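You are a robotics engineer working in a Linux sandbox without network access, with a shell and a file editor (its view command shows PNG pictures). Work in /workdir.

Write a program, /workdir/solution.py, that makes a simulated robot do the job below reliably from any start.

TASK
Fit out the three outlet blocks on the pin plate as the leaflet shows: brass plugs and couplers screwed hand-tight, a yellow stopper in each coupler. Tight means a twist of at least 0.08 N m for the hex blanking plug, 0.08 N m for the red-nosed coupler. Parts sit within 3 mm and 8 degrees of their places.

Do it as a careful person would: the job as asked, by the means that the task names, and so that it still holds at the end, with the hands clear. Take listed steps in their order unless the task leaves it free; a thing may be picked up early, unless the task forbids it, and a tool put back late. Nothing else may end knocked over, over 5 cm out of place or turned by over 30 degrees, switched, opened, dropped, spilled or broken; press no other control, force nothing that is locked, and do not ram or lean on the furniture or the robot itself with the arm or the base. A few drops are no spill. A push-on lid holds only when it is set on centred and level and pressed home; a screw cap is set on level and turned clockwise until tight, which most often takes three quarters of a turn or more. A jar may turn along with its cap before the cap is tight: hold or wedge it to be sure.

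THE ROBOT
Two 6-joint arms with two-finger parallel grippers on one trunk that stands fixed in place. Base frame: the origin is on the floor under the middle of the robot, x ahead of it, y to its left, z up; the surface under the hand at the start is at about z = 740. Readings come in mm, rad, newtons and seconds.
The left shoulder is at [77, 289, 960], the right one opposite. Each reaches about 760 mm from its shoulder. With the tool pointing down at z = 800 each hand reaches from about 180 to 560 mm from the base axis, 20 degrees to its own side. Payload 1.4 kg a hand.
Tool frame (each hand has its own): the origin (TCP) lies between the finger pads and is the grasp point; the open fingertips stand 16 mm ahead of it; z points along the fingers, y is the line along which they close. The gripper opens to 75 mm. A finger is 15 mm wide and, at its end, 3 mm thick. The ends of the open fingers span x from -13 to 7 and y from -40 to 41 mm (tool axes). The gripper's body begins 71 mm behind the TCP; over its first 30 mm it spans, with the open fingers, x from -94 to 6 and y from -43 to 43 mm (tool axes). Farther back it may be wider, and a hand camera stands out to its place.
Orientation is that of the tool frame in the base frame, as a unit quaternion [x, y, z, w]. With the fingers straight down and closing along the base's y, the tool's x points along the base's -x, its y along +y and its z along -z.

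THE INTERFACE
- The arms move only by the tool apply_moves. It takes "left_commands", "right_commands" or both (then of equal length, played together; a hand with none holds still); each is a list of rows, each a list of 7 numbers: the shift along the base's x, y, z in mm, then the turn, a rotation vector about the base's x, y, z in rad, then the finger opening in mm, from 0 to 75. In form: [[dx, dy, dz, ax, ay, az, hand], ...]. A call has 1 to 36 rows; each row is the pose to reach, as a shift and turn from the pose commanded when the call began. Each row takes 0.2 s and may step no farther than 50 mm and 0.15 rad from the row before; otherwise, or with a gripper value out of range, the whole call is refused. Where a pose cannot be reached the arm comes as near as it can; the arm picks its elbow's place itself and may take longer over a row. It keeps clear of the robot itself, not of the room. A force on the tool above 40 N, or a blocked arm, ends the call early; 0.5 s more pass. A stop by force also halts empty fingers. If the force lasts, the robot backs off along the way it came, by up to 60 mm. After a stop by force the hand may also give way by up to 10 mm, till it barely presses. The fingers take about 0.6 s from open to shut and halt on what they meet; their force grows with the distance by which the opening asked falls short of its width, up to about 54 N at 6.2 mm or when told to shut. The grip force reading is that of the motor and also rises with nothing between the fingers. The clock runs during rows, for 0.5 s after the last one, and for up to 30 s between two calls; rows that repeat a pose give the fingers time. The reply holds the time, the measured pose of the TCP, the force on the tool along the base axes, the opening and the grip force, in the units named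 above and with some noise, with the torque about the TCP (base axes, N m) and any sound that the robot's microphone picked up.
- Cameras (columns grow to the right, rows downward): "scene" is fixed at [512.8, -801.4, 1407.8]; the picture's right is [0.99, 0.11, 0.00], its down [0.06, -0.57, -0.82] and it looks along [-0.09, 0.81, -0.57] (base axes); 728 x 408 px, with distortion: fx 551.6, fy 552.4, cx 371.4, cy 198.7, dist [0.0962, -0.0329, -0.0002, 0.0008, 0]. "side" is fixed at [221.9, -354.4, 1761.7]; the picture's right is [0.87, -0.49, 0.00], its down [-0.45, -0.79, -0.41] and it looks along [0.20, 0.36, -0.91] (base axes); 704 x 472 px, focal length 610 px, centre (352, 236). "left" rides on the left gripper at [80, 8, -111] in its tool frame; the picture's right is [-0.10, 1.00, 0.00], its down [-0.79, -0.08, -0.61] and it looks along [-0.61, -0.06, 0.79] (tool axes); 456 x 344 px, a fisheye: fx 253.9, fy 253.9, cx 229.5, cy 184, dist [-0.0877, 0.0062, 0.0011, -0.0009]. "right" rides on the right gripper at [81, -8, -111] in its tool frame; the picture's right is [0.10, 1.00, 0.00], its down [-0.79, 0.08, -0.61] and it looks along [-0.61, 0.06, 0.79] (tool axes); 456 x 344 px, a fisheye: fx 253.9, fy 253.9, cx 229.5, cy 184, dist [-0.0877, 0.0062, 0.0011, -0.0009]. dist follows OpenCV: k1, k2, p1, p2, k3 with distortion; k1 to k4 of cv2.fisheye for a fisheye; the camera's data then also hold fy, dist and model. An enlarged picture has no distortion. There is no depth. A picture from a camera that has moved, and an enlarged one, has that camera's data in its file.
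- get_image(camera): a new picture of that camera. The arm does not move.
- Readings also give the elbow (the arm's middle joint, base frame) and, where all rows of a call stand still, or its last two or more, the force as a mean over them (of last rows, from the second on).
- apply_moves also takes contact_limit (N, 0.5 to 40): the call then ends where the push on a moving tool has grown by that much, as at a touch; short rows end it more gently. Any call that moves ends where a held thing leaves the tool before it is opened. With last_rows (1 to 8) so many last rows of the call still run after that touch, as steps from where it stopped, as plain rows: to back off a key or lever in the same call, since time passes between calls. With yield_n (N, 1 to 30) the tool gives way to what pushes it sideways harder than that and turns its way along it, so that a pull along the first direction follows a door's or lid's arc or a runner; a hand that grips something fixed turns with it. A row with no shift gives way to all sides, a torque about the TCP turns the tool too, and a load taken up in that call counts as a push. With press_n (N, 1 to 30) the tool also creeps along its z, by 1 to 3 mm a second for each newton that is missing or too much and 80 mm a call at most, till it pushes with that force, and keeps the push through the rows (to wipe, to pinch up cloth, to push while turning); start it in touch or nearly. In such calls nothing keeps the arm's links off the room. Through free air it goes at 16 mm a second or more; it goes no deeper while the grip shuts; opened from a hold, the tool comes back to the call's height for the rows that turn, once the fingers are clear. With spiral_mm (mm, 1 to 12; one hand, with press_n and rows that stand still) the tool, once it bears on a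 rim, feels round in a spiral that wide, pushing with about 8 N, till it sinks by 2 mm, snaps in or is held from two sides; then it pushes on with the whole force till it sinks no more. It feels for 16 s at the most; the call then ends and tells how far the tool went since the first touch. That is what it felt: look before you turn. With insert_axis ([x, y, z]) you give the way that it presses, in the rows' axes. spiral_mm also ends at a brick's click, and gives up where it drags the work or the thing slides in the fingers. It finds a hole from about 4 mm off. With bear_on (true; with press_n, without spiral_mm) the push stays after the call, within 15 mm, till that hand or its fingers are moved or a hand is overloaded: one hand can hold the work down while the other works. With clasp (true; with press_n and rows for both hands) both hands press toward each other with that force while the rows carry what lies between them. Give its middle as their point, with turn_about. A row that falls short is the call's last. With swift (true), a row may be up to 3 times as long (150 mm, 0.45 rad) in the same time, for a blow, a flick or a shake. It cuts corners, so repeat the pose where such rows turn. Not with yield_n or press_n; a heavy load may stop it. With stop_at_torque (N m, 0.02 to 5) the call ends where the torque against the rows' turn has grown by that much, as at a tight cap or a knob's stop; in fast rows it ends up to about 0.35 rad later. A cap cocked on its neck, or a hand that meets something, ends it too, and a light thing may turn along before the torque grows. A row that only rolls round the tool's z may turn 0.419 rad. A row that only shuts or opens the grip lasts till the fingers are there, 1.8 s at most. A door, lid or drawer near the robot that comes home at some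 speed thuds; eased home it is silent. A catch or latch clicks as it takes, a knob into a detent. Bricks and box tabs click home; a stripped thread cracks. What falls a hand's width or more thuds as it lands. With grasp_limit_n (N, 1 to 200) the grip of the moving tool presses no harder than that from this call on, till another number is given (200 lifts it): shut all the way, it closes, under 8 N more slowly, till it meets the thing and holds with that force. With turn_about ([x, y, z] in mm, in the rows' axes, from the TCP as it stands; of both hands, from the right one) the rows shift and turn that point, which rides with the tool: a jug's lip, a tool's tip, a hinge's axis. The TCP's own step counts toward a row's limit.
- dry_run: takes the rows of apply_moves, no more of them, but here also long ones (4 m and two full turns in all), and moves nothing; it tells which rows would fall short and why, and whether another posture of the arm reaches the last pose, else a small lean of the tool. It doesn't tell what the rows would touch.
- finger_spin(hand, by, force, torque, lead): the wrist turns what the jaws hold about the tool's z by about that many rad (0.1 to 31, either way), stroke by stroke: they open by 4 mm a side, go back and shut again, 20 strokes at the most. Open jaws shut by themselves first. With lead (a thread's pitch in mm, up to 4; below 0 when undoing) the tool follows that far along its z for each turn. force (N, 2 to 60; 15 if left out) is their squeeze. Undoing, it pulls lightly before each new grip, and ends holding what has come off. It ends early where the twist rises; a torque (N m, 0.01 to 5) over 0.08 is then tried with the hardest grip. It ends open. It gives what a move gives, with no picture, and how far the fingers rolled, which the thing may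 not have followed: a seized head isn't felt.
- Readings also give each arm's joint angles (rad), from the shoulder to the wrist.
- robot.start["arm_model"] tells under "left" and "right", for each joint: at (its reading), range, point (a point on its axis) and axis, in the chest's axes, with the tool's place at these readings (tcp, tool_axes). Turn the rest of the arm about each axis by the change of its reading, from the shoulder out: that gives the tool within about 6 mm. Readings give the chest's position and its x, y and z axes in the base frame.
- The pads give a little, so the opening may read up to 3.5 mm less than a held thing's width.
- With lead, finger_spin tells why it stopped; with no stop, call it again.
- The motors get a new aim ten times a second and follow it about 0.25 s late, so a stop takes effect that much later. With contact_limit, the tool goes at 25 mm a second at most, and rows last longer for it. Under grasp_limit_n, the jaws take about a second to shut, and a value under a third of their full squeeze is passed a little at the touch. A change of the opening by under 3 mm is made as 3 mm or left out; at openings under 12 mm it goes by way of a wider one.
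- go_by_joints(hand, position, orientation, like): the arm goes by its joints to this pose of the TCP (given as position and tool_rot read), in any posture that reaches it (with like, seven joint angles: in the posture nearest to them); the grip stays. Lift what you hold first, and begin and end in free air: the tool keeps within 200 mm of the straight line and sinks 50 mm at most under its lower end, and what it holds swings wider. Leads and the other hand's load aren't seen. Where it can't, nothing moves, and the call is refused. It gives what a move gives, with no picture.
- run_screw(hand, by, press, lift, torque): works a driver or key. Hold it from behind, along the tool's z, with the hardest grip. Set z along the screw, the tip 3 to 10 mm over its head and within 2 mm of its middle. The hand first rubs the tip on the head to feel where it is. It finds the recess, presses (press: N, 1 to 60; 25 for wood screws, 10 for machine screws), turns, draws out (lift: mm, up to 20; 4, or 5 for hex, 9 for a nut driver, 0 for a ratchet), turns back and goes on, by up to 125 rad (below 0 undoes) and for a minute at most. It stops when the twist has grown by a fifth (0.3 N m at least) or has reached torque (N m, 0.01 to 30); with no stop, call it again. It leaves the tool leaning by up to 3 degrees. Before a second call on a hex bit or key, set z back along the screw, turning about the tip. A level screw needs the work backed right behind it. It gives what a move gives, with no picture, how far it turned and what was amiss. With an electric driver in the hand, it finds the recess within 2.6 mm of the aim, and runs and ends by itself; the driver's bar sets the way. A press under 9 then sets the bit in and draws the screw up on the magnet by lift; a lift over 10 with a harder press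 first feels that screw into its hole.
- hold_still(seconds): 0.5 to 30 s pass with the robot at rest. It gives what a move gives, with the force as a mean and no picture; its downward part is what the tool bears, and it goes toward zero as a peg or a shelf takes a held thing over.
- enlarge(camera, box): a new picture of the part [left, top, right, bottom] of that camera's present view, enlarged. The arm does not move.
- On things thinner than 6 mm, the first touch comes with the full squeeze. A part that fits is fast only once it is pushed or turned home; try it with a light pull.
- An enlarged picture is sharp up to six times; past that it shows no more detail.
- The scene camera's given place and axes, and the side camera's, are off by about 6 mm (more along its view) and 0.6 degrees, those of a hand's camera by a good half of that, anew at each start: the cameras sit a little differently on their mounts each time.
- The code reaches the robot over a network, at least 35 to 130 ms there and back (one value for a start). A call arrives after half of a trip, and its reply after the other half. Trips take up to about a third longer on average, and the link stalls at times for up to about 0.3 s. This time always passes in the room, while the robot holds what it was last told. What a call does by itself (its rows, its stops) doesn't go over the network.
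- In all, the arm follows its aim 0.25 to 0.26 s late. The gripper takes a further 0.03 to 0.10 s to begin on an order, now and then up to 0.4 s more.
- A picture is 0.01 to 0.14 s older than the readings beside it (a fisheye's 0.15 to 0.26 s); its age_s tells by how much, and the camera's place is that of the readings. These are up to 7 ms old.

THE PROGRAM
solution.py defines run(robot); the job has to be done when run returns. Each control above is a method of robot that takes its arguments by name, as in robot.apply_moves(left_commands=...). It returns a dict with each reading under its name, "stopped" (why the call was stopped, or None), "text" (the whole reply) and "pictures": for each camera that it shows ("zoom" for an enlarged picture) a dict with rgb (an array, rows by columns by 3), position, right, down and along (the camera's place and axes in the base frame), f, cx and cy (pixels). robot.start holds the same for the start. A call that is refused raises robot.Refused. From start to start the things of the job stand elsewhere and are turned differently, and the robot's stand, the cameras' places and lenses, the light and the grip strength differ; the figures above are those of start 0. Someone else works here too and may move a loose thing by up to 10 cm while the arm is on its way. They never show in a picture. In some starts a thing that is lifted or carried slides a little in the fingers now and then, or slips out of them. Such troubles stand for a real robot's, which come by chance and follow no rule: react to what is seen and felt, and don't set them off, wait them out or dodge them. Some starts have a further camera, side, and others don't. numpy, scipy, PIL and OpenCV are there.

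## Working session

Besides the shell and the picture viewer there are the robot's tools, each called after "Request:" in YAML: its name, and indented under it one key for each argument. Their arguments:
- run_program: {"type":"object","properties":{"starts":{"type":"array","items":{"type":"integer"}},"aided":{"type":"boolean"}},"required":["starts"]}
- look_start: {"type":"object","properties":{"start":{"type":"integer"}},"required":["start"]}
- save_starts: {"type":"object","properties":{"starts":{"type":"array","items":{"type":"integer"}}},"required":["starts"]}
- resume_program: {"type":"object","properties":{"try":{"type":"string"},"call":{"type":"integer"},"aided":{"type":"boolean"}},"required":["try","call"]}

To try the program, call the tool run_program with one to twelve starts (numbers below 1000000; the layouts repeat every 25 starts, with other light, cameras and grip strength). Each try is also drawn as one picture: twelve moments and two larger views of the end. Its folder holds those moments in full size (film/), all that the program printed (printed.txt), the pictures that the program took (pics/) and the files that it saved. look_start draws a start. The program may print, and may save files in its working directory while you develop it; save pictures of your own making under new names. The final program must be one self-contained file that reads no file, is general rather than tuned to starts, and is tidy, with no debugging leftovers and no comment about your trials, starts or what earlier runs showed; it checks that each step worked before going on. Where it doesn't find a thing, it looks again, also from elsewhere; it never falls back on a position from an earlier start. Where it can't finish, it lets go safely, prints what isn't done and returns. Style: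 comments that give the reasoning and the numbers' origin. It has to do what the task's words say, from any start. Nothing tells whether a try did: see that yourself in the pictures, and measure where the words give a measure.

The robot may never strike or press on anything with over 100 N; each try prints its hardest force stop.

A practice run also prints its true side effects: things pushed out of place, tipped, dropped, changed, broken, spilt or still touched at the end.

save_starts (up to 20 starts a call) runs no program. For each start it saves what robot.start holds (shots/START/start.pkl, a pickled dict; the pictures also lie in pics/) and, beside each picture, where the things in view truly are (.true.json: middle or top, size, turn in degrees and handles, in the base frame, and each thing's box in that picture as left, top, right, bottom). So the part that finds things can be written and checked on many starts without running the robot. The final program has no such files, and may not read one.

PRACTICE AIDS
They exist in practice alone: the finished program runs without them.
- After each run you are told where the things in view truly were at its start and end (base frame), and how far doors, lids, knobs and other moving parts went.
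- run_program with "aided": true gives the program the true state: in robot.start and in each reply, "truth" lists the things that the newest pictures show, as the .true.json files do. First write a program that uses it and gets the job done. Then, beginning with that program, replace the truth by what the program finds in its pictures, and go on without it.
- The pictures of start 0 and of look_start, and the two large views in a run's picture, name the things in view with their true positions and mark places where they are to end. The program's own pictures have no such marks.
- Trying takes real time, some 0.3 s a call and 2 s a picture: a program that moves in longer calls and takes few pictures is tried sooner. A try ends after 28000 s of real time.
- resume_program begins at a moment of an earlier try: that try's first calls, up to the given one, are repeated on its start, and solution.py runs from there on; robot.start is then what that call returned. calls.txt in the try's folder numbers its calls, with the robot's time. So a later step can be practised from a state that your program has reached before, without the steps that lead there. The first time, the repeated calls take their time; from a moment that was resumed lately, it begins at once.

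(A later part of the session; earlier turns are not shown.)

```bash
cd /workdir && cat dev/src/40_arm.py dev/src/45_scene.py
```

```text
# ---------------------------------------------------------------- an arm

OPEN, EMPTY = 75.0, 5.0  # the fingers' openings: the widest, and one at which they hold nothing
PINCH = np.array([0.0, 0, 11])  # things are gripped 5 mm from the fingertips, as most of them lie low
# A finger's sections from tip to root: z, x from, x to, thickness (tool axes).
FINGER = np.array([[16, -6, 6.3, 3], [-10, -30, 6.3, 7], [-33, -51, 6.3, 15], [-44, -66, 6.3, 19], [-54, -95, 6.3, 22],
                   [-71, -95, 6.3, 22]])
BODY = lattice([-94, 7], [-45, 45], [-60, -101])


def finger_points(opening, side, grow=0.0):
    return np.array([[x, side * (opening / 2 + y), z + grow] for z, x0, x1, thick in FINGER
                     for x in (x0 - grow, x1 + grow) for y in (-grow, thick + grow)])


def fingertip_edges(opening):
    """The fingertips' outline as the hand camera sees it: the pad's slant and end, the tip and the back."""
    rows = []
    for side in (-1, 1):
        corners = np.array([[-21, 0, -1.6], [-6, 0, 14.4], [5.8, 0, 14.4], [5.8, 1.2, 14.4], [6.2, 1.6, 14.9],
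                            [6.2, 2.7, 14.9], [6.3, 3.25, 12.4], [6.3, 6.6, -7.6]])
        corners = (corners + opening / 2 * Y) * [1, side, 1]
        for i, outwards, spacing in ((0, -side * Y, 1.5), (1, -side * Y, 1), (2, Z + X, 0.25), (4, Z + X, 0.25),
                                     (6, side * Y, 1.2)):
            rows.append(line_edges(corners[i], corners[i + 1], outwards, spacing))
    return np.concatenate(rows)


def with_midpoints(points):
    """A convex body's corners and points between them, since a fisheye bends its edges."""
    return ((points[:, None] + points[None]) / 2).reshape(-1, 3)


class Arm:
    """Moves one arm in the board's frame.

    The readings are the motors'. A Kalman filter, fed by the hand camera's pictures of the bench, keeps what
    separates them from the truth: an offset per joint, the place of the arm's foot, and a rest that belongs to
    the present posture and fades as the arm moves on.
    """

    DOUBT = np.r_[np.array([2, 3, 4, 4, 3, 3]) * DEG, 30, 30, 20, 0.7 * DEG, 0.7 * DEG, 3 * DEG]
    REST = np.r_[1.0, 1.0, 0.7, 0.25 * DEG, 0.25 * DEG, 0.2 * DEG]
    UPSET = np.diag(np.r_[DOUBT / 4, REST] ** 2)  # in a posture unlike all earlier ones, it can be this much farther off
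    FRICTION = np.array([0.15, 0.60, 0.35, 0.30, 0.30, 0.35]) * DEG  # it leaves each joint this far behind its aim
    STIFFNESS = np.array([80, 80, 80, 10, 10, 10])  # N m for each rad that a joint is short of its aim

    def __init__(self, robot, hand):
        self.robot, self.hand, self.side = robot, hand, SIDE[hand]
        self.q = None
        self.read(robot.start)
        self.lens = robot.start["pictures"][hand]
        axes = Rotation.from_matrix(np.c_[self.lens["right"], self.lens["down"], self.lens["along"]]).as_matrix()
        self.mount = inv(forward(self.side, self.q)) @ pose(axes, self.lens["position"])
        self.foot = np.eye(4)
        self.errors = np.zeros(18)
        self.doubt = np.diag(np.r_[self.DOUBT, self.REST] ** 2)
        self.aim, self.grip = self.q.copy(), OPEN
        self.way, self.sweeps = np.zeros(6), 1  # how each joint moved last; the long moves since the aim was lost
        self.partner = None
        self.cargo, self.held = None, None  # the kind of thing in the fingers, and its pose in the tool's frame

    def call(self, control, **arguments):
        try:
            return getattr(self.robot, control)(**arguments)
        except self.robot.Refused as refusal:
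            raise Trouble(f"the robot refused: {refusal}")

    # ---- where it is

    def read(self, reply):
        last = self.q
        turn = Rotation.from_quat(reply[self.hand + "_tool_rot"]).as_matrix()
        self.q = inverse(self.side, pose(turn, reply[self.hand + "_position"]))
        self.opening = reply[self.hand + "_grip_width"]
        self.reply = reply  #D
        if last is not None:
            kept = np.exp(-np.abs(self.q - last).sum() / 0.8 - 0.03)
            fade = np.r_[np.ones(12), np.full(6, kept)]
            self.errors *= fade
            self.doubt = self.doubt * np.outer(fade, fade) + np.diag(np.r_[np.zeros(12), (1 - kept ** 2) * self.REST ** 2])

    def shaken(self):
        """Contact takes up the play in the joints, by millimetres that no reading shows."""
        self.doubt[12:, 12:] += np.diag((2.5 * self.REST) ** 2)

    def mounting(self, errors):
        pivot = pose(p=shoulder(self.side))
        return self.foot @ pivot @ step(errors[6:12]) @ inv(pivot)

    def tool_at(self, q, errors=None):
        errors = self.errors if errors is None else errors
        return self.mounting(errors) @ forward(self.side, q + errors[:6]) @ step(errors[12:])

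    @property
    def tool(self):
        return self.tool_at(self.q)

    def joints_for(self, T):
        return inverse(self.side, inv(self.mounting(self.errors)) @ T @ inv(step(self.errors[12:]))) - self.errors[:6]

    # ---- looking

    def picture(self):
        return Picture(self.call("get_image", camera=self.hand)["pictures"][self.hand], self.tool @ self.mount)

    def enlarged(self, point, radius):
        """An enlarged picture of a ball round a point."""
        wide = Picture(self.lens, self.tool @ self.mount)
        centre = wide.project(point)
        if not wide.sees(centre):
            raise Trouble("a place to be looked at is out of view")
        half = max(radius * wide.scale(point), 38)  # a smaller box would be enlarged beyond sharpness
        box = np.r_[np.maximum(centre - half, 0), np.minimum(centre + half, wide.size)].round().astype(int).tolist()
        return Picture(self.call("enlarge", camera=self.hand, box=box)["pictures"]["zoom"], wide.eye)

    def masked(self, picture):
        for body in (BODY, finger_points(self.opening, 1, 2), finger_points(self.opening, -1, 2)):
            picture.hide(apply(inv(self.mount), with_midpoints(body)))
        return picture

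    def locate(self, pictures, outline=bench_edges):
        """Corrects the tool's pose, and the pictures' with it, by known edges in them."""
        eye = self.tool @ self.mount
        J = slopes(lambda errors: gap(eye, self.tool_at(self.q, errors) @ self.mount), self.errors, np.full(18, 1e-4))[1]
        # The bench is fitted in the expected camera's frame, so its motion there is the camera's, reversed.
        for picture in pictures:
            picture.eye = np.eye(4)
            if self.cargo:
                picture.hide(apply(inv(self.mount) @ self.held, grown(self.cargo, 1.5)))

        def attempt(doubt):
            prior = J @ doubt @ J.T
            pixels = 3 * np.sqrt(np.trace(prior[:3, :3]) + 200 ** 2 * np.trace(prior[3:, 3:])) * pictures[0].focal[0] / 200
            reaches = [reach for reach in (30, 24, 18, 10) if reach < 1.3 * pixels] + [6, 4, 3]
            return doubt, prior, Fit(pictures, lambda point: moved_edges(inv(eye), outline(apply(eye, point))), np.eye(4),
                                     np.linalg.cholesky(prior), reaches)

        doubt, prior, fit = attempt(self.doubt)
        if fit.share < 0.6:
            bolder = attempt(self.doubt + self.UPSET)
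            if bolder[2].count > 1.2 * fit.count:
                log('      bolder', fit.count, fit.share)  #D
                doubt, prior, fit = bolder
        good = fit.share > 0.4 and fit.count * fit.share > 16
        before = self.tool  #D
        if good:
            gain = doubt @ J.T @ np.linalg.inv(prior)
            self.errors = self.errors + gain @ gap(fit.pose, np.eye(4))
            self.doubt = doubt - gain @ (prior - fit.spread) @ gain.T + np.diag(np.r_[np.zeros(12), self.REST / 6] ** 2)
        for picture in pictures:
            picture.eye = self.tool @ self.mount
        log('      locate', self.hand, good, fit.count, fit.share, 'surprise', fit.surprise, 'moved', apply(self.tool, PINCH) - apply(before, PINCH))  #D
        keep('locate', self, pictures[0], ok=good)  #D
        return good

    def correct(self, seen, known):
        """Corrects the tool's pose by a single point that is seen off its known place."""
        own = apply(inv(self.tool), seen)
        J = slopes(lambda errors: apply(self.tool_at(self.q, errors), own), self.errors, np.full(18, 1e-4))[1]
        doubt = self.doubt + self.UPSET
        change = doubt @ J.T @ np.linalg.solve(J @ doubt @ J.T, known - seen)
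        self.errors, self.doubt = self.errors + change, self.doubt + np.outer(change, change)

    def find_fingers(self):
        """Corrects the camera's place on the hand by where the open fingertips show."""
        mount = self.mount
        for picture, doubt, reaches in ((self.picture(), 4, (16, 12, 8, 5, 3, 2)),
                                        (self.enlarged(apply(self.tool, 5 * Z), 55), 1, (5, 3, 3))):
            picture.eye = mount
            fit = Fit([picture], lambda _: fingertip_edges(self.opening), np.eye(4), doubt * np.eye(6)[:, :3], reaches)
            log('  fingers', fit.count, fit.share, fit.pose[:3, 3])  #D
            if fit.share < 0.5:
                return False
            mount = inv(fit.pose) @ mount
        self.mount = mount
        return True

    def find_board(self):
        picture = self.masked(self.picture())
        eyes = [inv(board) @ picture.eye for board in board_guesses(picture)]
        picture.eye = np.eye(4)
        # A camera that is 6 degrees off still looks at the board, so the doubt is a turn about it as well as a shift.
        fits = [(Fit([picture], lambda point: moved_edges(inv(eye), bench_edges(apply(eye, point))), np.eye(4),
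                     np.diag(np.r_[20, 20, 20, np.full(3, 4 * DEG)]), (30, 24, 18, 12, 8, 5, 3, 3)), eye) for eye in eyes]
        log('  board', [(fit.count, round(fit.share, 2)) for fit, eye in fits])  #D
        fits = [(fit, eye) for fit, eye in fits if fit.count >= 120 and fit.share > 0.5]
        if not fits:
            return False
        fit, eye = max(fits, key=lambda pair: pair[0].count)
        # First the foot is set so that the tool is roughly right; the filter then shares out what is left.
        tool, read = eye @ inv(self.mount @ fit.pose), forward(self.side, self.q)
        turn = rot(heading((tool[:3, :3] @ read[:3, :3].T)[:, 0]) * Z)
        self.foot = pose(turn, (tool[:3, 3] - turn @ read[:3, 3]) * [1, 1, 0])
        self.errors, self.doubt = np.zeros(18), np.diag(np.r_[self.DOUBT, self.REST] ** 2)
        for _ in range(4):
            now = self.tool
            J = slopes(lambda errors: gap(now, self.tool_at(self.q, errors)), self.errors, np.full(18, 1e-4))[1]
            gain = self.doubt @ J.T @ np.linalg.inv(J @ self.doubt @ J.T)
            self.errors = gain @ (gap(now, tool) + J @ self.errors)
        self.doubt = self.doubt - 0.995 * gain @ J @ self.doubt
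        return self.locate([picture])

    # ---- moving

    def strain(self, q, force):
        """How far the aims must lead the joints for the held thing's underside, or the fingers, to exert a force."""
        point, weight = (self.held[:3, 3], self.cargo.weight) if self.cargo else (PINCH, 0)
        J = slopes(lambda q: apply(self.tool_at(q), point), q, np.full(6, 1e-4))[1]
        return J.T @ (force + weight * Z) / 1000 / self.STIFFNESS

    def send(self, aims, **options):
        """Plays joint aims as rows. Gives whether they ran to their end; a stop that was not asked for is trouble."""
        steps = [self.aim]
        for aim in np.clip(aims, JOINT_LOW - 0.04, JOINT_HIGH + 0.04):
            x = gap(forward(self.side, steps[-1]), forward(self.side, aim))
            count = int(max(distance(x[:3]) / 46, distance(x[3:]) / 0.14)) + 1
            steps += list(np.linspace(steps[-1], aim, count + 1)[1:])
        for first in range(1, len(steps), 36):
            start = forward(self.side, self.aim)
            rows = [[*(T[:3, 3] - start[:3, 3]), *rotvec(T[:3, :3] @ start[:3, :3].T), self.grip]
                    for T in forward(self.side, np.array(steps[first:first + 36]))]
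            reply = self.call("apply_moves", **{self.hand + "_commands": np.round(rows, 5).tolist()}, **options)
            self.read(reply)
            self.aim = steps[first:first + 36][-1]
            heard(self, reply)  #D
            if reply["stopped"] is not None or "out of reach" in reply["text"]:
                self.aim, self.sweeps = self.q.copy(), 1
                if reply["stopped"] is not None:  # the robot then aims both arms at where they are
                    self.partner.read(reply)
                    self.partner.aim = self.partner.q.copy()
                if "stop_at_torque" not in options or reply["stopped"] is None:
                    raise Trouble(f"the arm stopped: {reply['stopped'] or 'out of reach'}")
                return False
        return True

    def follow(self, path, force=0 * Z, rest=2, **options):
        """Runs through joint angles, each joint led by what friction keeps it behind, and by its strain."""
        aims, last = [], self.q
        for q in path:
            self.way = np.where(np.abs(q - last) > 0.02 * DEG, np.sign(q - last), self.way)
            aims.append(q + self.way * self.FRICTION + self.strain(q, force))
            last = q
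        return self.send(aims + aims[-1:] * rest, **options)

    def paced(self, path_at, speed):
        """Samples a path of joint angles over 0..1 into rows, easing in and out. Speed is in mm a row."""
        shares = np.linspace(0, 1, 25)
        poses = forward(self.side, np.array([path_at(share) for share in shares]))
        gaps = np.array([gap(a, b) for a, b in zip(poses, poses[1:])])
        lengths = np.r_[0, np.cumsum(np.maximum(distance(gaps[:, :3]), 330 * distance(gaps[:, 3:])) + 1e-6)]
        t = np.linspace(0, 1, int(np.ceil(1.3 * lengths[-1] / speed)) + 2)[1:]
        eased = t - 0.3 * np.sin(2 * np.pi * t) / (2 * np.pi)
        return [path_at(share) for share in np.interp(eased * lengths[-1], lengths, shares)]

    def sweep(self, path_at, speed=34):
        """A long move through free air. On average it falls short by as much as the robot's aim differs from ours."""
        self.follow(self.paced(path_at, speed))
        self.sweeps = min(self.sweeps + 1, 6)
        log('      swept', self.hand, 'q', np.degrees(self.q).round(), 'short', np.degrees(path_at(1) - self.q), 't', self.reply['time_s'])  #D
        self.aim = self.aim - (path_at(1) - self.q) / self.sweeps

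    def swing(self, q):
        start = self.q
        self.sweep(lambda share: start + share * (q - start))

    def line(self, *poses, speed=15):
        """Goes straight from pose to pose."""
        poses = (self.tool, *poses)

        def path_at(share):
            leg = min(int(share * (len(poses) - 1)), len(poses) - 2)
            return self.joints_for(blend(poses[leg], poses[leg + 1], share * (len(poses) - 1) - leg))
        self.follow(self.paced(path_at, speed))

    def bear(self, q, force):
        """Aims at joint angles such that the held thing's underside exerts a force there."""
        aim = q + self.strain(q, force)
        self.send([*np.linspace(self.aim, aim, 4)[1:], aim])

    def set_grip(self, opening, force=200):
        self.grip = opening
        self.send([self.aim] * 2, grasp_limit_n=force)


# ---------------------------------------------------------------- the scene and its dangers

# The robot's deck juts out over the table's edge: its front, underside and top in the base frame, and its colour.
DECK_FRONT, DECK_LOW, DECK_TOP, DECK = 162.5, 795.0, 852.0, shade([35, 33, 32])
# The leaflet on its easel: half its width, its height, and how far it leans back for each mm of that.
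LEAFLET_HALF, LEAFLET_HEIGHT, LEAFLET_SLANT = 210.0, 265.0, np.tan(35 * DEG)
WORK_AREA = (-215, 215, -420, 420)  # the board and a hand's width round it


class Thing:
    def __init__(self, kind, T, likeness, fitted=False):
        self.kind, self.pose, self.likeness = kind, T, likeness
        self.fitted, self.home = fitted, False  # whether it has been put into a slot, and seen to sit right down in it
        self.may_stay = False  # whether it is known to lie well till its turn comes

    @property
    def centre(self):
        return apply(self.pose, self.kind.centre)

    def outline(self, eye):
        return moved_edges(self.pose, self.kind.outline(apply(inv(self.pose), eye)))

    def covers(self, eye, points, margin):
        """Whether the lines of sight to points run through the box round it."""
        eye, points = apply(inv(self.pose), eye), apply(inv(self.pose), points)
        box = np.array([self.kind.hull.min(0) - margin, self.kind.hull.max(0) + margin])
        crossings = (box - eye) / (points - eye + 1e-9)[..., None, :]
        return np.maximum(crossings.min(-2).max(-1), 0) < np.minimum(crossings.max(-2).min(-1), 1)

    def overlaps(self, other):
        cores = apply(self.pose, self.kind.core)[:, None], apply(other.pose, other.kind.core)
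        return distance(*cores).min() < 0.75 * (self.kind.radius + other.kind.radius)


class Scene:
    def __init__(self):
        self.things = []
        self.misses = []  # the tool's poses at picks that have failed since the last good one
        self.base = np.eye(4)  # the robot's base in the board's frame
        # Till it is seen, the leaflet is taken to stand all along the far side of the work area.
        self.leaflet, self.leaflet_half = pose(p=(WORK_AREA[1] - 15, 0, TABLE_TOP)), np.inf

    def add(self, thing):
        """Of two things in one place, the likelier one is kept."""
        rivals = [other for other in self.things if other.overlaps(thing)]
        if all(not other.fitted and other.likeness < thing.likeness for other in rivals) or thing.fitted:
            self.things = [other for other in self.things if other.fitted or other not in rivals] + [thing]

    def loose(self, *kinds):
        return [thing for thing in self.things if thing.kind in kinds and not thing.fitted]

    def supposing(self, gone=(), added=()):
        scene = copy.copy(self)
        scene.things = [thing for thing in self.things if thing not in gone] + list(added)
        return scene

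    def missing(self):
        return [kind for kind in KINDS if sum(thing.kind is kind for thing in self.things) < len(SEATS)]

    def landmarks(self, eye, stack=()):
        """The edges that tell an arm its place: those of a stack of things, else of the bench and the seated blocks."""
        parts = []
        for owner in stack or [None, *(thing for thing in self.things if thing.home and thing.kind is BLOCK)]:
            rows = owner.outline(eye) if owner else bench_edges(eye)
            for thing in self.things:
                if thing is not owner:
                    rows = rows[~thing.covers(eye, rows[:, :3], 2.5)]
            parts.append(rows[~self.behind_deck(eye, rows[:, :3])])
        return np.concatenate(parts)

    def hidden(self, thing, eye):
        """The share of a thing that the deck and other things hide."""
        points = apply(thing.pose, thing.kind.hull)
        covered = [other.covers(eye, points, 0) for other in self.things if other is not thing]
        return np.any([self.behind_deck(eye, points), *covered], 0).mean()

    def behind_deck(self, eyes, points):
        a, b = (np.asarray(p) @ self.base[:3, :3] - self.base[:3, 3] @ self.base[:3, :3] for p in (eyes, points))
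        share = np.clip((a[..., 2] - DECK_TOP) / np.maximum(a[..., 2] - b[..., 2], 1), 0, 1)
        return a[..., 0] + share * (b[..., 0] - a[..., 0]) < DECK_FRONT + 4

    def above(self, tools, height):
        """Tool poses drawn back from the bench. They keep to the pads' plane, and veer from the deck where it is near."""
        nearness = ramp(apply(inv(self.base), tools[..., :3, 3])[..., :1], DECK_FRONT + 80, DECK_FRONT + 40)
        way, closing = height * Z + 0.8 * nearness * max(height - 12, 0) * self.base[:3, 0], tools[..., :3, 1]
        return shifted(tools, way - closing * (way * closing).sum(-1, keepdims=True))

    def find_deck(self, pictures):
        """Corrects the base's place, which the arms give to a centimetre or so, by the deck's lower edge."""
        edge = line_edges([DECK_FRONT, -340, DECK_LOW], [DECK_FRONT, 340, DECK_LOW], X, 8, GREEN - DECK)
        pictures = [picture for picture in pictures if apply(inv(self.base), picture.eye[:3, 3])[0] > DECK_FRONT + 60]
        if pictures:
            fit = Fit(pictures, lambda _: edge, self.base, np.diag([10, 0, 0, 0, 0, DEG])[:, ::5], (30, 18, 10, 5, 3), noise=1)
            log('  deck', fit.count, fit.share, 'moved', gap(self.base, fit.pose)[0], 'base', fit.pose[:3, 3], 'yaw', np.degrees(heading(fit.pose[:3, 0])))  #D
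            if fit.count > 20:
                self.base = fit.pose

    def find_leaflet(self, pictures):
        """Finds the leaflet's lower edge: paper above it, wood before it."""
        x, y, yaw = lattice(np.arange(170, 330, 4), np.arange(-200, 201, 20), np.arange(-15, 16, 1.5) * DEG).T
        feet = pose(rot(yaw[:, None] * Z), np.c_[x, y, TABLE_TOP + 0 * x])
        edge = np.linspace(-LEAFLET_HALF, LEAFLET_HALF, 21)[:, None] * Y
        scores = np.zeros(len(feet))
        for picture in pictures:
            paper = ramp(picture.shades[..., 0] - picture.shades[..., 2], 0.6, 0.4)
            above, before = (picture.project(apply(feet, edge + offset)) for offset in ([4, 0, 6], [-7, 0, 0]))
            scores += ((sample(paper, above) - sample(paper, before) - 0.3) * picture.sees(above) * picture.sees(before)).sum(1)
        log('  leaflet', scores.max(), feet[scores.argmax()][:3, 3], np.degrees(yaw[scores.argmax()]))  #D
        if scores.max() > 8:
            self.leaflet, self.leaflet_half = feet[scores.argmax()], LEAFLET_HALF + 20


def hand_points(shut, wide):
    """Points on the hand, as its fingers move between two openings, each with the room that it needs.

    The fingertips are placed by sight and may come near; farther back, errors grow.
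    """
    points = []
    for z in (16, 8, 0, -10, -21, -33, -44, -54):
        x0, x1, thick = (np.interp(-z, -FINGER[:, 0], FINGER[:, i]) for i in (1, 2, 3))
        section = np.r_[lattice(np.linspace(x0, x1, int((x1 - x0) / 15) + 2), [wide / 2 + thick], [z]),
                        lattice([x0, x1], [shut / 2], [z])]
        points += [np.c_[section * [1, side, 1], np.full(len(section), (16 - z) / 15)] for side in (-1, 1)]
    half = max(45, wide / 2 + 22)
    points += [lattice(np.linspace(-95, 7, 8), [-half, half], [-71, -101], [6]),
               lattice([-95, 7], np.linspace(-half, half, 7)[1:-1], [-71, -101], [6])]
    points += [lattice([x], [-22, 0, 22], [z], [6]) for x, z in ((102, -123), (89.5, -107), (72, -121), (85, -138))]  # camera
    points += [lattice([25, 42, 58], [-10, 10], [-115], [6]), lattice([-44], [0], [-130, -166, -240], [45])]  # bracket, wrist
    return np.concatenate(points)


def deck_room(tools, body):
    """For each tool pose in the base frame: the room that the points of `body` have to spare from the deck."""
    x, z = (tools[:, ::2, :] @ np.c_[body[:, :3], np.ones(len(body))].T).transpose(1, 0, 2)
    return (np.maximum(x - DECK_FRONT, np.maximum(z - DECK_TOP, DECK_LOW - z)) - body[:, 3]).min(1)


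class Relief:
    """The heights of the bench and of what stands about, to rate poses of the hand by.

    Things `underfoot` count as bench, which the fingertips may all but touch.
    """

    CELL, CORNER, SHAPE = 2, np.array([-280, -560]), (380, 560)
    REACHES = np.array([0, 2, 4, 8, 12, 16, 24, 34, 50, 70, 96], np.float32)
    PLACES = np.concatenate([np.indices(SHAPE).transpose(1, 2, 0) * CELL + CORNER, np.zeros(SHAPE + (1,))], -1)
    GROUND = ground(PLACES).astype(np.float32)

    def __init__(self, scene, underfoot=()):
        self.scene = scene
        x, y, _ = apply(inv(scene.leaflet), self.PLACES).transpose(2, 0, 1)
        heights = (TABLE_TOP + np.minimum(x / LEAFLET_SLANT, LEAFLET_HEIGHT)) * (x > 0) * (np.abs(y) < scene.leaflet_half)
        # Nothing is sought beyond the work area, so things of a hand's height are taken to stand there.
        heights = np.maximum(heights, (TABLE_TOP + 120) * (np.abs(self.PLACES[..., 1]) > WORK_AREA[3] + 60)).astype(np.float32)
        floor = self.GROUND.copy()
        for thing in scene.things:
            hull, target = apply(thing.pose, thing.kind.hull), floor if thing in underfoot else heights
            outline = cv2.convexHull(np.c_[self.cells(hull)[::-1]].astype(np.int32))
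            np.maximum(target, cv2.fillConvexPoly(np.zeros_like(target), outline, hull[:, 2].max()), out=target)
        self.floor = np.max([self.spread(floor, reach) - 2 * reach for reach in (0, 2, 4)], 0)  # steps get a steep skirt
        levels = [heights]
        for growth in np.diff(self.REACHES):
            levels.append(self.spread(levels[-1], growth))
        self.levels = np.stack(levels, -1)

    def spread(self, heights, reach):
        return cv2.dilate(heights, cv2.getStructuringElement(cv2.MORPH_ELLIPSE, (2 * int(reach / self.CELL) + 1,) * 2))

    def cells(self, points):
        return tuple(np.clip((points[..., i] - self.CORNER[i]) / self.CELL + 0.5, 0, self.SHAPE[i] - 1).astype(int) for i in (0, 1))

    def room(self, points):
        """How far points are from what stands about, sideways or upwards."""
        return np.minimum(points[..., 2:].astype(np.float32) - self.levels[self.cells(points)], self.REACHES).max(-1)

    def danger(self, tools, body):
        """For each tool pose: about 1 where the points of `body` have little room to spare, and 20 where they strike."""
        dangers = np.zeros(len(tools))
        for first in range(0, len(tools), 1000):
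            points = apply(tools[first:first + 1000], body[:, :3])
            floor = (points[..., 2] - self.floor[self.cells(points)] - body[:, 3]).min(1)
            deck = deck_room(inv(self.scene.base) @ tools[first:first + 1000], body)
            room = np.minimum((self.room(points) - body[:, 3]).min(1), deck)
            dangers[first:first + 1000] = 1.5 * np.exp(np.minimum(-floor / 1.5, 20)) + 12 * np.exp(-room / 3)
        return dangers
```

```bash
cd /workdir && sed -n 265,330p dev/src/60_job.py; cat dev/build.py; cat dev/ed.py; cat dev/lg.sh
```

```text
        log('    hooked', (arm.tool - tool)[:3, 3])  #D
        arm.follow([arm.joints_for(shifted(tool, share * way)) for share in ramp(np.arange(24), 3, 23)], -3.5 * Z)
        log('    dragged', (arm.tool - tool)[:3, 3], arm.reply[arm.hand + '_ft_force']); self.look()  #D
        block.pose = levelled(BLOCK, shifted(block.pose, 0.7 * (arm.tool - tool)[:3, 3]))  # it swings round behind the port
        self.withdraw()
        arm.set_grip(OPEN)
        self.find_again(block, afresh=True)

    def pick(self, plan, thing):
        kind = plan.kind
        cost, arm, tool, held = plan.pick(self.scene, thing)
        if kind is BLOCK and cost > HOPELESS / 2 and apply(inv(self.scene.base), thing.centre)[0] < DECK_FRONT + 90:
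            return self.drag(thing)
        for loyalty in (1, 4, 10, 25):
            log('  pick', arm.hand, 'cost', cost, describe(kind, thing.pose), angles(tool), 'pinch', apply(inv(held), PINCH), 'axis', held[:3, 2])  #D
            if cost > HOPELESS:
                raise self.lose(thing, "seems to leave no room for the fingers")
            self.approach(arm, tool)
            self.find_again(thing, afresh=True)
            cost, arm, tool, held = plan.pick(self.scene, thing, (arm, tool), loyalty)
            change = gap(arm.tool, self.scene.above(tool, HOVER))
            if arm is self.arm and distance(change[:3]) < 25 and distance(change[3:]) < 0.35 and cost < HOPELESS:
                break
        else:
            raise self.lose(thing, "looks different from every side")
        log('  take', 'cost', cost, angles(tool), 'pinch', apply(inv(held), PINCH), 'axis', held[:3, 2])  #D
        self.grasp(thing, tool, held)
        self.scene.things.remove(thing)
        self.check_hold()
        self.withdraw()
        self.gauge()
        self.scene.misses = []

    def let_go(self):
        """Opens the fingers and takes the hand away."""
        arm = self.arm
        kind, arm.cargo = arm.cargo, None
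        arm.set_grip(min(max(grip_opening(kind, arm.held), arm.opening + 8), OPEN))
        self.withdraw()
        arm.set_grip(OPEN)

    def put_down(self, tool):
        arm, kind = self.arm, self.arm.cargo
        centre = apply(tool @ arm.held, kind.centre)
        self.approach(arm, tool)
        self.look()
        self.gauge()
        rest = grounded(kind, (tool @ arm.held)[:3, :3], np.r_[centre[:2], ground(centre)])
        tool = rest @ inv(arm.held)
        log('  put', describe(kind, rest), angles(tool))  #D
        arm.line(self.scene.above(tool, 14))
        self.look()
        arm.line(tool, speed=4)
        arm.bear(arm.joints_for(tool), -2.5 * Z)
        log('    down', (arm.tool - tool)[:3, 3], np.degrees(gap(tool, arm.tool)[3:]))  #D
        arm.bear(arm.q, 0 * Z)
        thing = Thing(kind, levelled(kind, arm.tool @ arm.held), 1)
        thing.may_stay = True
        self.scene.things.append(thing)
        self.let_go()
        self.find_again(thing, afresh=True)

    # ---- fitting

    def register(self, slot):
        """Measures the held thing and its slot in one picture, so that the camera's errors cancel. Gives how far the
"""build.py final | build.py [state] [extra.py ...]"""
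import sys,glob,re,base64,os
s=''.join(open(p).read() for p in sorted(glob.glob('/workdir/dev/src/*.py')))
if sys.argv[1:]==['final']:
    s=''.join(l for l in s.splitlines(True) if not l.rstrip().endswith('#D'))
else:
    for extra in ['/workdir/dev/hooks.py']+sys.argv[1:]: s+='\n\n'+(('STATE = %r\n'%base64.b64encode(open(extra,'rb').read())) if extra.endswith('.state') else open(extra).read())
open('/workdir/solution.py','w').write(s)
os.chdir('/tmp'); exec(compile(s,'solution.py','exec'),{'__name__':'x'})
import glob
def sub(a,b):
    hits=[p for p in glob.glob('/workdir/dev/src/*.py') if a in open(p).read()]
    assert len(hits)==1 and open(hits[0]).read().count(a)==1,(hits,a[:80])
    s=open(hits[0]).read(); open(hits[0],'w').write(s.replace(a,b))
def between(start,end,b):
    """replaces from start up to (not including) end"""
    hits=[p for p in glob.glob('/workdir/dev/src/*.py') if start in open(p).read()]
    assert len(hits)==1 and open(hits[0]).read().count(start)==1,(hits,start[:80])
    s=open(hits[0]).read(); i=s.index(start); j=len(s) if end is None else s.index(end,i+len(start)); open(hits[0],'w').write(s[:i]+b+s[j:])
#!/bin/bash
# lg.sh run from_t to_t [extra grep -v patterns]
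r=$1; a=$2; b=$3; shift 3
awk -v a=$a -v b=$b '$1+0>=a && $1+0<=b' /workdir/runs/$r/log.txt | grep -v -e swept -e ' scan ' -e 'travel' -e checkpoint "${@/#/-e}" | sed -e 's/  */ /g' -e 's/\[ /[/g' -e 's/ \]/]/g' | cut -c1-190
```

```bash
cd /workdir && cat dev/src/50_planning.py; cat dev/hooks.py
```

```text
# ---------------------------------------------------------------- planning
# The hand cannot stand a lying part up in its port in one go, and not every port is in reach of the arm that can
# pick it. So a thing may be put down and gripped anew. Costs are on the scale of `Relief.danger`.

HOVER, CLOSE = 70, 25  # the heights from which a place is looked at, on the way down to it
HOPELESS = 25
STROKE = 8  # of the 24 spins: two flats of a hexagon
SPINS = pose(rot(round_about(24)[:, None] * Z))


class Slot:
    """Where a thing belongs: its pose there is `home`, and on its way down it first touches `depth` higher."""

    # The thread is 7.5 mm long, the stopper's stem 8; the pins stand 9 mm above the seat.
    PLACES = {BLOCK: (0 * Z, 9), PLUG: (BLOCK.PORTS[0] - 7.5 * Z, 7.5), COUPLER: (BLOCK.PORTS[1] - 7.5 * Z, 7.5),
              STOPPER: (BLOCK.PORTS[1] + (COUPLER.length - 7.5 - 8) * Z, 8)}

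    def __init__(self, kind, seat):
        place, self.depth = self.PLACES[kind]
        self.kind, self.seat, self.home = kind, seat, seat @ pose(p=place)
        self.mouth = self.home[:3, 3] + self.depth * Z
        self.threaded = kind in (PLUG, COUPLER)
        self.bearers = {BLOCK: (), STOPPER: (BLOCK, COUPLER)}.get(kind, (BLOCK,))
        self.thing = None  # what has been put in
        self.driven, self.done = False, False  # whether that has been screwed or pressed home, and seen to be there

    def __str__(self):
        return f"the {self.kind.name} of the {('right', 'middle', 'left')[1 + int(np.sign(self.seat[1, 3]))]} outlet"

    def stack(self, scene):
        """The fitted things on which this one is to sit."""
        return [thing for thing in scene.things
                if thing.fitted and thing.kind in self.bearers and abs(thing.pose[1, 3] - self.seat[1, 3]) < BLOCK.radius]


def grips(kind):
    """The poses in the tool's frame in which a thing can be held: by its sides at any lean, or by its ends."""
    leaning = tool_turn(0, round_about(72)).transpose(0, 2, 1)
    if kind is BLOCK:
        leaning = leaning[leaning[:, 2, 2] < -0.4]
        return placed(np.r_[leaning, leaning @ rot(np.pi * Z)], kind.pinch, PINCH)
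    # Fingers that come from its underside take it 5 mm sooner, for a part on its head has its grip right on the bench.
    sideways = placed(leaning @ rot(np.pi / 2 * Z), kind.pinch, PINCH) @ pose(p=np.outer(2.5 * (1 + leaning[:, 2, 2]), Z))
    # A long part that lies by a step of the bench may leave room for the fingers only lower down.
    lower = [sideways[np.abs(leaning[:, 2, 2]) < 0.8][::2] @ pose(p=by * Z) for by in np.arange(11, kind.pinch[2] - 10, 11)]
    return np.concatenate([sideways, *lower, placed(rot(np.outer([-1, 1], np.pi / 2 * X)), kind.centre, PINCH)])


def grip_width(kind, held):
    return np.where(np.abs(held[..., 1, 2]) > 0.7, kind.length, kind.width)


def grip_opening(kind, held):
    """9 mm to spare on each side is twice what the hand misses its place by."""
    return np.minimum(grip_width(kind, held) + 18, OPEN)


def squared(kind, T):
    """A resting thing's pose without the noise in its tilt; for a lying part, rolled so that its y axis is level."""
    axis = T[:3, 2]
    if abs(axis[2]) > 0.99:
        return turned(T, np.cross(axis, np.sign(axis[2]) * Z), apply(T, kind.centre))
    if kind is BLOCK or abs(axis[2]) > 0.8:
        return T
    level = unit(np.cross(Z, axis))
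    return pose(np.c_[np.cross(level, axis), level, axis], T[:3, 3])


def grounded(kind, R, spot):
    """The pose in which a thing with the turn R touches the bench, its centre over a spot."""
    return placed(R, kind.centre, spot - ((kind.hull - kind.centre) @ R[2]).min() * Z)


def levelled(kind, T):
    """The pose into which a thing drops when it is let go at T, on level ground."""
    centre, axis = apply(T, kind.centre), T[:3, 2]
    to = np.sign(axis[2]) * Z if abs(axis[2]) > 0.8 else unit(axis * [1, 1, 0])
    return grounded(kind, rot(np.cross(axis, to)) @ T[:3, :3], np.r_[centre[:2], ground(centre)])


def rate(arm, relief, kind, poses, helds):
    """The costs and the tool's poses for holding a thing at each of `poses` in each of the ways `helds`."""
    tools = poses[..., None, :, :] @ inv(helds)
    costs = np.full(tools.shape[:-2], np.inf)
    for width in np.unique(grip_width(kind, helds)):
        alike = grip_width(kind, helds) == width
        open_to = np.nonzero(alike & (tools[..., 2, 2] < -0.4) & (np.abs(tools[..., 2, 1]) < 0.6))
        low = tools[open_to]
        high = relief.scene.above(low, HOVER)
        joints = np.array([arm.joints_for(low), arm.joints_for(high)])
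        able = joint_room(joints).min(0) > 0
        open_to, low, high, joints = tuple(i[able] for i in open_to), low[able], high[able], joints[:, able]
        body = hand_points(width, grip_opening(kind, helds[alike][0]))
        close = relief.scene.above(low, CLOSE)
        # The robot itself keeps off the deck by its readings, and as if the fingers were open.
        deck = np.min([deck_room(forward(arm.side, q), hand_points(OPEN, OPEN)) for q in (*joints, arm.joints_for(close))], 0)
        unseen = sum(relief.scene.behind_deck((T @ arm.mount)[:, :3, 3], low[:, :3, 3] - 10 * relief.scene.base[:3, 0])
                     for T in (high, close))
        # Besides danger: joints near their limits, a stretched and shaky arm, a strong lean, a cant, an unusual grip.
        costs[open_to] = (relief.danger(low, body) + 12 * np.exp(-deck / 3) + 1.5 * unseen ** 2
                          + 4.5 * np.exp(-joint_room(joints).min(0) / 0.06) + 2 * ramp(joints[..., 2].min(0), 0.9, 0.5)
                          + 0.4 * low[:, 2, 0] ** 2 + 10 * low[:, 2, 1] ** 2 + 0.8 * (width != kind.width))
    return costs, tools


class Plan:
    """The cheapest ways into a slot, by either arm and over any rests on the bench."""

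    REGRIP = 2.5

    def __init__(self, scene, arms, slot):
        self.arms, self.slot, self.kind = arms, slot, slot.kind
        self.grips, self.spins = grips(self.kind), SPINS[:1] if self.kind is BLOCK else SPINS
        self.strays = [thing for thing in scene.loose(self.kind) if within(thing.centre, PLATE)]  # they have to be used first
        self.relief = Relief(scene)
        self.slot_relief = Relief(scene.supposing(gone=[slot.thing, *self.strays]), underfoot=slot.stack(scene))
        postures = self.kind.postures(12)
        self.rests = np.array([grounded(self.kind, R, spot) for spot in self.spots() for R in postures[:1] + postures[-12:]])
        axes = self.grips[:, :3, 2]
        tilts = np.arccos(np.clip(axes @ axes.T, -1, 1))
        pinches = apply(inv(self.grips), PINCH[None])[:, 0]
        alike = (distance(pinches[:, None], pinches) < 2) & (self.grips[:, None, 1, 1] * self.grips[:, 1, 1] > -0.5)
        tilting = np.where(alike & (tilts < 1.05 * self.kind.steady), (tilts / self.kind.steady) ** 2, np.inf)

        # Value iteration: `to_go` is what is left to pay for a thing at each rest, `in_hand` for one in each grip.
        taking = {arm: rate(arm, self.relief, self.kind, self.rests[:, None] @ self.spins, self.grips)[0].min(1) for arm in arms}
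        leaving = {arm: (taking[arm][:, None] + tilting).min(2) + self.REGRIP for arm in arms}
        fitting = {arm: self.rate_fitting(arm, self.grips)[0].min(0) for arm in arms}
        self.to_go = np.full(len(self.rests), np.inf)
        for _ in range(5):
            self.in_hand = {arm: np.minimum(fitting[arm], (leaving[arm] + self.to_go[:, None]).min(0)) for arm in arms}
            self.to_go = np.min([(taking[arm] + self.in_hand[arm]).min(1) for arm in arms], 0)

    def spots(self):
        """Level places on the board and the rack, well away from other things and from each other."""
        places = lattice(np.arange(-126, 127, 14), np.arange(-300, 301, 14), [0])
        places[:, 2] = ground(places)
        under = places[:, None] + np.outer([0.5, 1], max(self.kind.size, 25) * ring(round_about(12))).reshape(-1, 3)
        room = np.minimum(self.relief.room(places), 70)
        level = np.all([ground(under, inset) == places[:, 2:] for inset in (-4, 4)], (0, 2))
        good = level & (room >= min(self.kind.size + 20, 70)) & (places[:, 2] < PLATE_TOP)
        spots = []
        for place in places[good][np.argsort(distance(places[good, :2]) - 3 * room[good])]:
            if all(distance(place, spot) > 55 for spot in spots):
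                spots.append(place)
        return spots

    def rate_fitting(self, arm, helds):
        costs, tools = rate(arm, self.slot_relief, self.kind, self.slot.home @ self.spins, helds)
        # At a lean of about 0.3 rad the camera sees both the part's foot and the place it goes to.
        costs += ((np.arctan2(-tools[..., 2, 0], -tools[..., 2, 2]) - 0.3) / 0.35) ** 4
        costs[:, grip_width(self.kind, helds) != self.kind.width] = np.inf
        if self.slot.threaded:
            costs = np.max([np.roll(costs, turn, 0) for turn in range(STROKE + 1)], 0)
        return costs, tools

    def pick(self, scene, thing, near=None, loyalty=0):
        """The cost, the arm, the tool's pose and the grip for taking a thing. The arm and the tool's turn `near` are
        given up only to save more than `loyalty`."""
        T, relief = squared(self.kind, thing.pose), Relief(scene.supposing(gone=[thing]))
        if self.kind is BLOCK:
            # Pads that meet it askew roll it level with themselves.
            rolls = np.arange(-3, 4) * 10 * DEG
            poses, askew = np.array([turned(T, roll * T[:3, 0], apply(T, BLOCK.pinch)) for roll in rolls]), (rolls / 0.2) ** 2
        else:
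            poses, askew = T @ SPINS, (wrap(round_about(24), np.pi / 3) / 0.5) ** 2 * (self.kind is PLUG and abs(T[2, 2]) > 0.8)
        options = []
        for arm in self.arms:
            costs, tools = rate(arm, relief, self.kind, poses, self.grips)
            costs += askew[:, None] + self.in_hand[arm]
            costs += 3 * sum((np.abs(tools - miss) < [0.3, 0.3, 0.3, 30]).all((-2, -1)) for miss in scene.misses[-3:])
            change = np.minimum(distance(tools[..., :3, :3], near[1][:3, :3]).sum(-1) / 2, 1) if near and arm is near[0] else 1
            rank = costs + loyalty * change
            best = np.unravel_index(rank.argmin(), costs.shape)
            options.append((rank[best], costs[best], arm, tools[best], self.grips[best[1]]))
        return min(options, key=lambda option: option[0])[1:]

    def retake(self):
        """The arm, the grip and the pose at which strokes begin, for a part that is in the slot already."""
        helds = self.grips[:72]
        costs = np.array([self.rate_fitting(arm, helds)[0] for arm in self.arms])
        if costs.min() > HOPELESS:
            raise Trouble(f"there is no room to grip {self.slot}")
        arm, spin, grip = np.unravel_index(costs.argmin(), costs.shape)
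        return self.arms[arm], helds[grip], self.slot.home @ self.spins[spin]

    def release(self, arm, may_fit):
        """For the thing that an arm holds: the tool's pose at letting go, and whether that is in the slot."""
        tilts = np.linspace(-1, 1, 5)
        helds = np.array([turned(arm.held, tilt * self.kind.steady * Y, PINCH) for tilt in tilts])
        costs, tools = rate(arm, self.relief, self.kind, self.rests[:, None] @ self.spins, helds)
        costs += tilts ** 2 + self.REGRIP + np.minimum(self.to_go, HOPELESS)[:, None, None]
        best = np.unravel_index(costs.argmin(), costs.shape)
        centre = apply(self.rests[best[0]], self.kind.centre)
        rest = grounded(self.kind, (tools[best] @ arm.held)[:3, :3], np.r_[centre[:2], ground(centre)])
        fit_costs, fit_tools = self.rate_fitting(arm, arm.held[None])
        log('  release cost', costs[best], 'fit', fit_costs.min())  #D
        if may_fit and fit_costs.min() < costs[best]:
            return fit_tools[fit_costs.argmin(), 0], True
        if costs[best] > 4 * HOPELESS:
            raise Trouble(f"there is no place to put the {self.kind.name} down")
        return rest @ inv(arm.held), False
import pickle, time, base64
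LOG = open('log.txt', 'w')
PICS, TRUTH, CLOCK = [], {}, [0.0]
KEY = {'twin': 'block', 'hex ': 'plug', 'red-': 'coupler', 'yell': 'stopper'}
BOARD0 = None
def log(*a):
    np.set_printoptions(precision=1, suppress=True, linewidth=220)
    print('%4d' % CLOCK[0], *[f'{x:.2f}' if isinstance(x, (float, np.floating)) else x for x in a], file=LOG, flush=True)
def keep(tag, A, P, **kw):
    d = dict(tag=tag, t=CLOCK[0], png=cv2.imencode('.png', P.rgb)[1], f=P.focal[0], fy=P.focal[1], cx=P.centre[0] + .5, cy=P.centre[1] + .5, eye=P.eye, tool=A.tool, mount=A.mount,
             opening=A.opening, hand=A.hand, cargo=A.cargo and A.cargo.name, held=A.held, q=A.q, truth=list(TRUTH.get('now', [])), board=BOARD0, clear=cv2.imencode('.png', P.clear)[1], **kw)
    if P.warp is not None: d.update(model='fisheye', dist=list(P.warp[3::-1]))
    with open('kept%02d.pkl' % (CLOCK[0] // 250), 'ab') as f: pickle.dump(d, f)
def heard(A, reply):
    CLOCK[0] = reply['time_s']
    lines = [l for l in reply['text'].split('\n') if 'sound' in l or 'hear' in l or 'short' in l or 'reach' in l]
    if lines or reply['stopped']: log('      !!', reply['stopped'], lines)
def true_near(point):
    ts = [t for t in TRUTH.get('now', []) if t['name'][:4] in KEY]
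    if not ts or BOARD0 is None: return ''
    t = min(ts, key=lambda t: distance(np.array(t['centre']) - BOARD0, point))
    return '| true %s off %s yaw %d tilt %d' % (KEY[t['name'][:4]], np.round(point - np.array(t['centre']) + BOARD0, 1), t['yaw'], t['tilt'])
def describe(kind, T):
    c = apply(T, kind.centre)
    return '%s at %s tilt %.0f dir %.0f %s' % (kind.name, np.round(c, 1), np.degrees(np.arccos(np.clip(T[2, 2], -1, 1))), np.degrees(heading(T[:3, 0] if abs(T[2, 2]) > .8 else T[:3, 2])), true_near(c))
def angles(T): return 'yaw %.0f lean %.0f cant %.0f' % tuple(np.degrees([wrap(heading(T[:3, 1]) - np.pi / 2), np.arctan2(-T[2, 0], -T[2, 2]), np.arcsin(np.clip(T[2, 1], -1, 1))]))
def final_look(job, thing, tool):
    A = job.arm; job.look(); z = job.zoom(thing.centre, thing.kind.size + 12); s, T = follow_up(z, thing.kind, thing.pose, 7)
    keep('final', A, z, kind=thing.kind.name, was=thing.pose, found=T, likeness=s)
    c = apply(inv(A.tool) @ T, thing.kind.centre) - apply(inv(tool), thing.centre)
    log('    final look', s, 'thing off in tool', c, describe(thing.kind, T))
class Spy:
    def __init__(s, robot):
        global BOARD0
        s.r, s.start, s.Refused, s.n, s.tcps = robot, robot.start, robot.Refused, 0, [0 * Z]
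        for t in robot.start.get('truth', []):
            if 'board' in t['name']: BOARD0 = np.array(t['centre']) * [1, 1, 0]
            if 'leaflet' in t['name']: log('true leaflet', t['centre'], t['yaw'])
        log('true board', BOARD0)
    def __getattr__(s, name):
        def call(**kw):
            r = getattr(s.r, name)(**kw); s.n += 1
            if r.get('truth'):
                TRUTH['now'] = r['truth']
                tcps = [np.array(r[h + '_position']) for h in SIDE if h + '_position' in r] or s.tcps
                s.tcps = tcps
                for t in r['truth']:
                    if t['name'][:4] in KEY:
                        c = np.array(t['centre'], float); known = TRUTH.setdefault(t['name'], [])
                        if not any(distance(c, k) < 6 for k in known):
                            if len(known) >= 3 and min(distance(c, p) for p in tcps) > 45 and BOARD0 is not None: log('TRUE NEW PLACE', KEY[t['name'][:4]], c - BOARD0, 'tilt', t['tilt'])
                            known.append(c)
            return r
        return call
def checkpoint(job, name):
    state = dict(arms=[{k: (v.name if k == 'cargo' and v else v) for k, v in A.__dict__.items() if k not in ('robot', 'reply', 'lens', 'partner')} for A in job.arms], active=job.arms.index(job.arm),
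                 scene={k: v for k, v in job.scene.__dict__.items() if k != 'things'}, things=[dict(t.__dict__, kind=t.kind.name) for t in job.scene.things], board=BOARD0, n=job.arm.robot.n,
                 slots=[s.thing and job.scene.things.index(s.thing) for s in job.slots])
    pickle.dump(state, open('%s.state' % name, 'wb')); log('checkpoint', name, 'after call', job.arm.robot.n)
def restore(robot):
    global BOARD0
    s = pickle.loads(base64.b64decode(STATE)); K = {k.name: k for k in KINDS}; BOARD0 = s['board']; robot.n = s['n'] + 2
    robot.start = dict(robot.start, pictures={h: robot.r.get_image(camera=h)['pictures'][h] for h in SIDE})
    job = Job(robot)
    for A, d in zip(job.arms, s['arms']): A.__dict__.update(d, cargo=K.get(d['cargo']))
    job.arm = job.arms[s['active']]; job.scene.__dict__.update(s['scene'])
    for d in s['things']:
        t = Thing(K[d['kind']], d['pose'], 0); t.__dict__.update(d, kind=K[d['kind']]); job.scene.things.append(t)
    for slot, i in zip(job.slots, s['slots']): slot.thing = None if i is None else job.scene.things[i]; slot.done = slot.driven = i is not None
    return job
_run = run
def run(robot):
    import traceback
    try: (resume(Spy(robot)) if 'STATE' in globals() else _run(robot))
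    except Exception: log('CRASH', traceback.format_exc()); print('crash')
def resume(robot):
    job = restore(robot)
    try: job.assemble(); job.retire()
    except Trouble as t: log('STOPPED', t)
    log('END')
```

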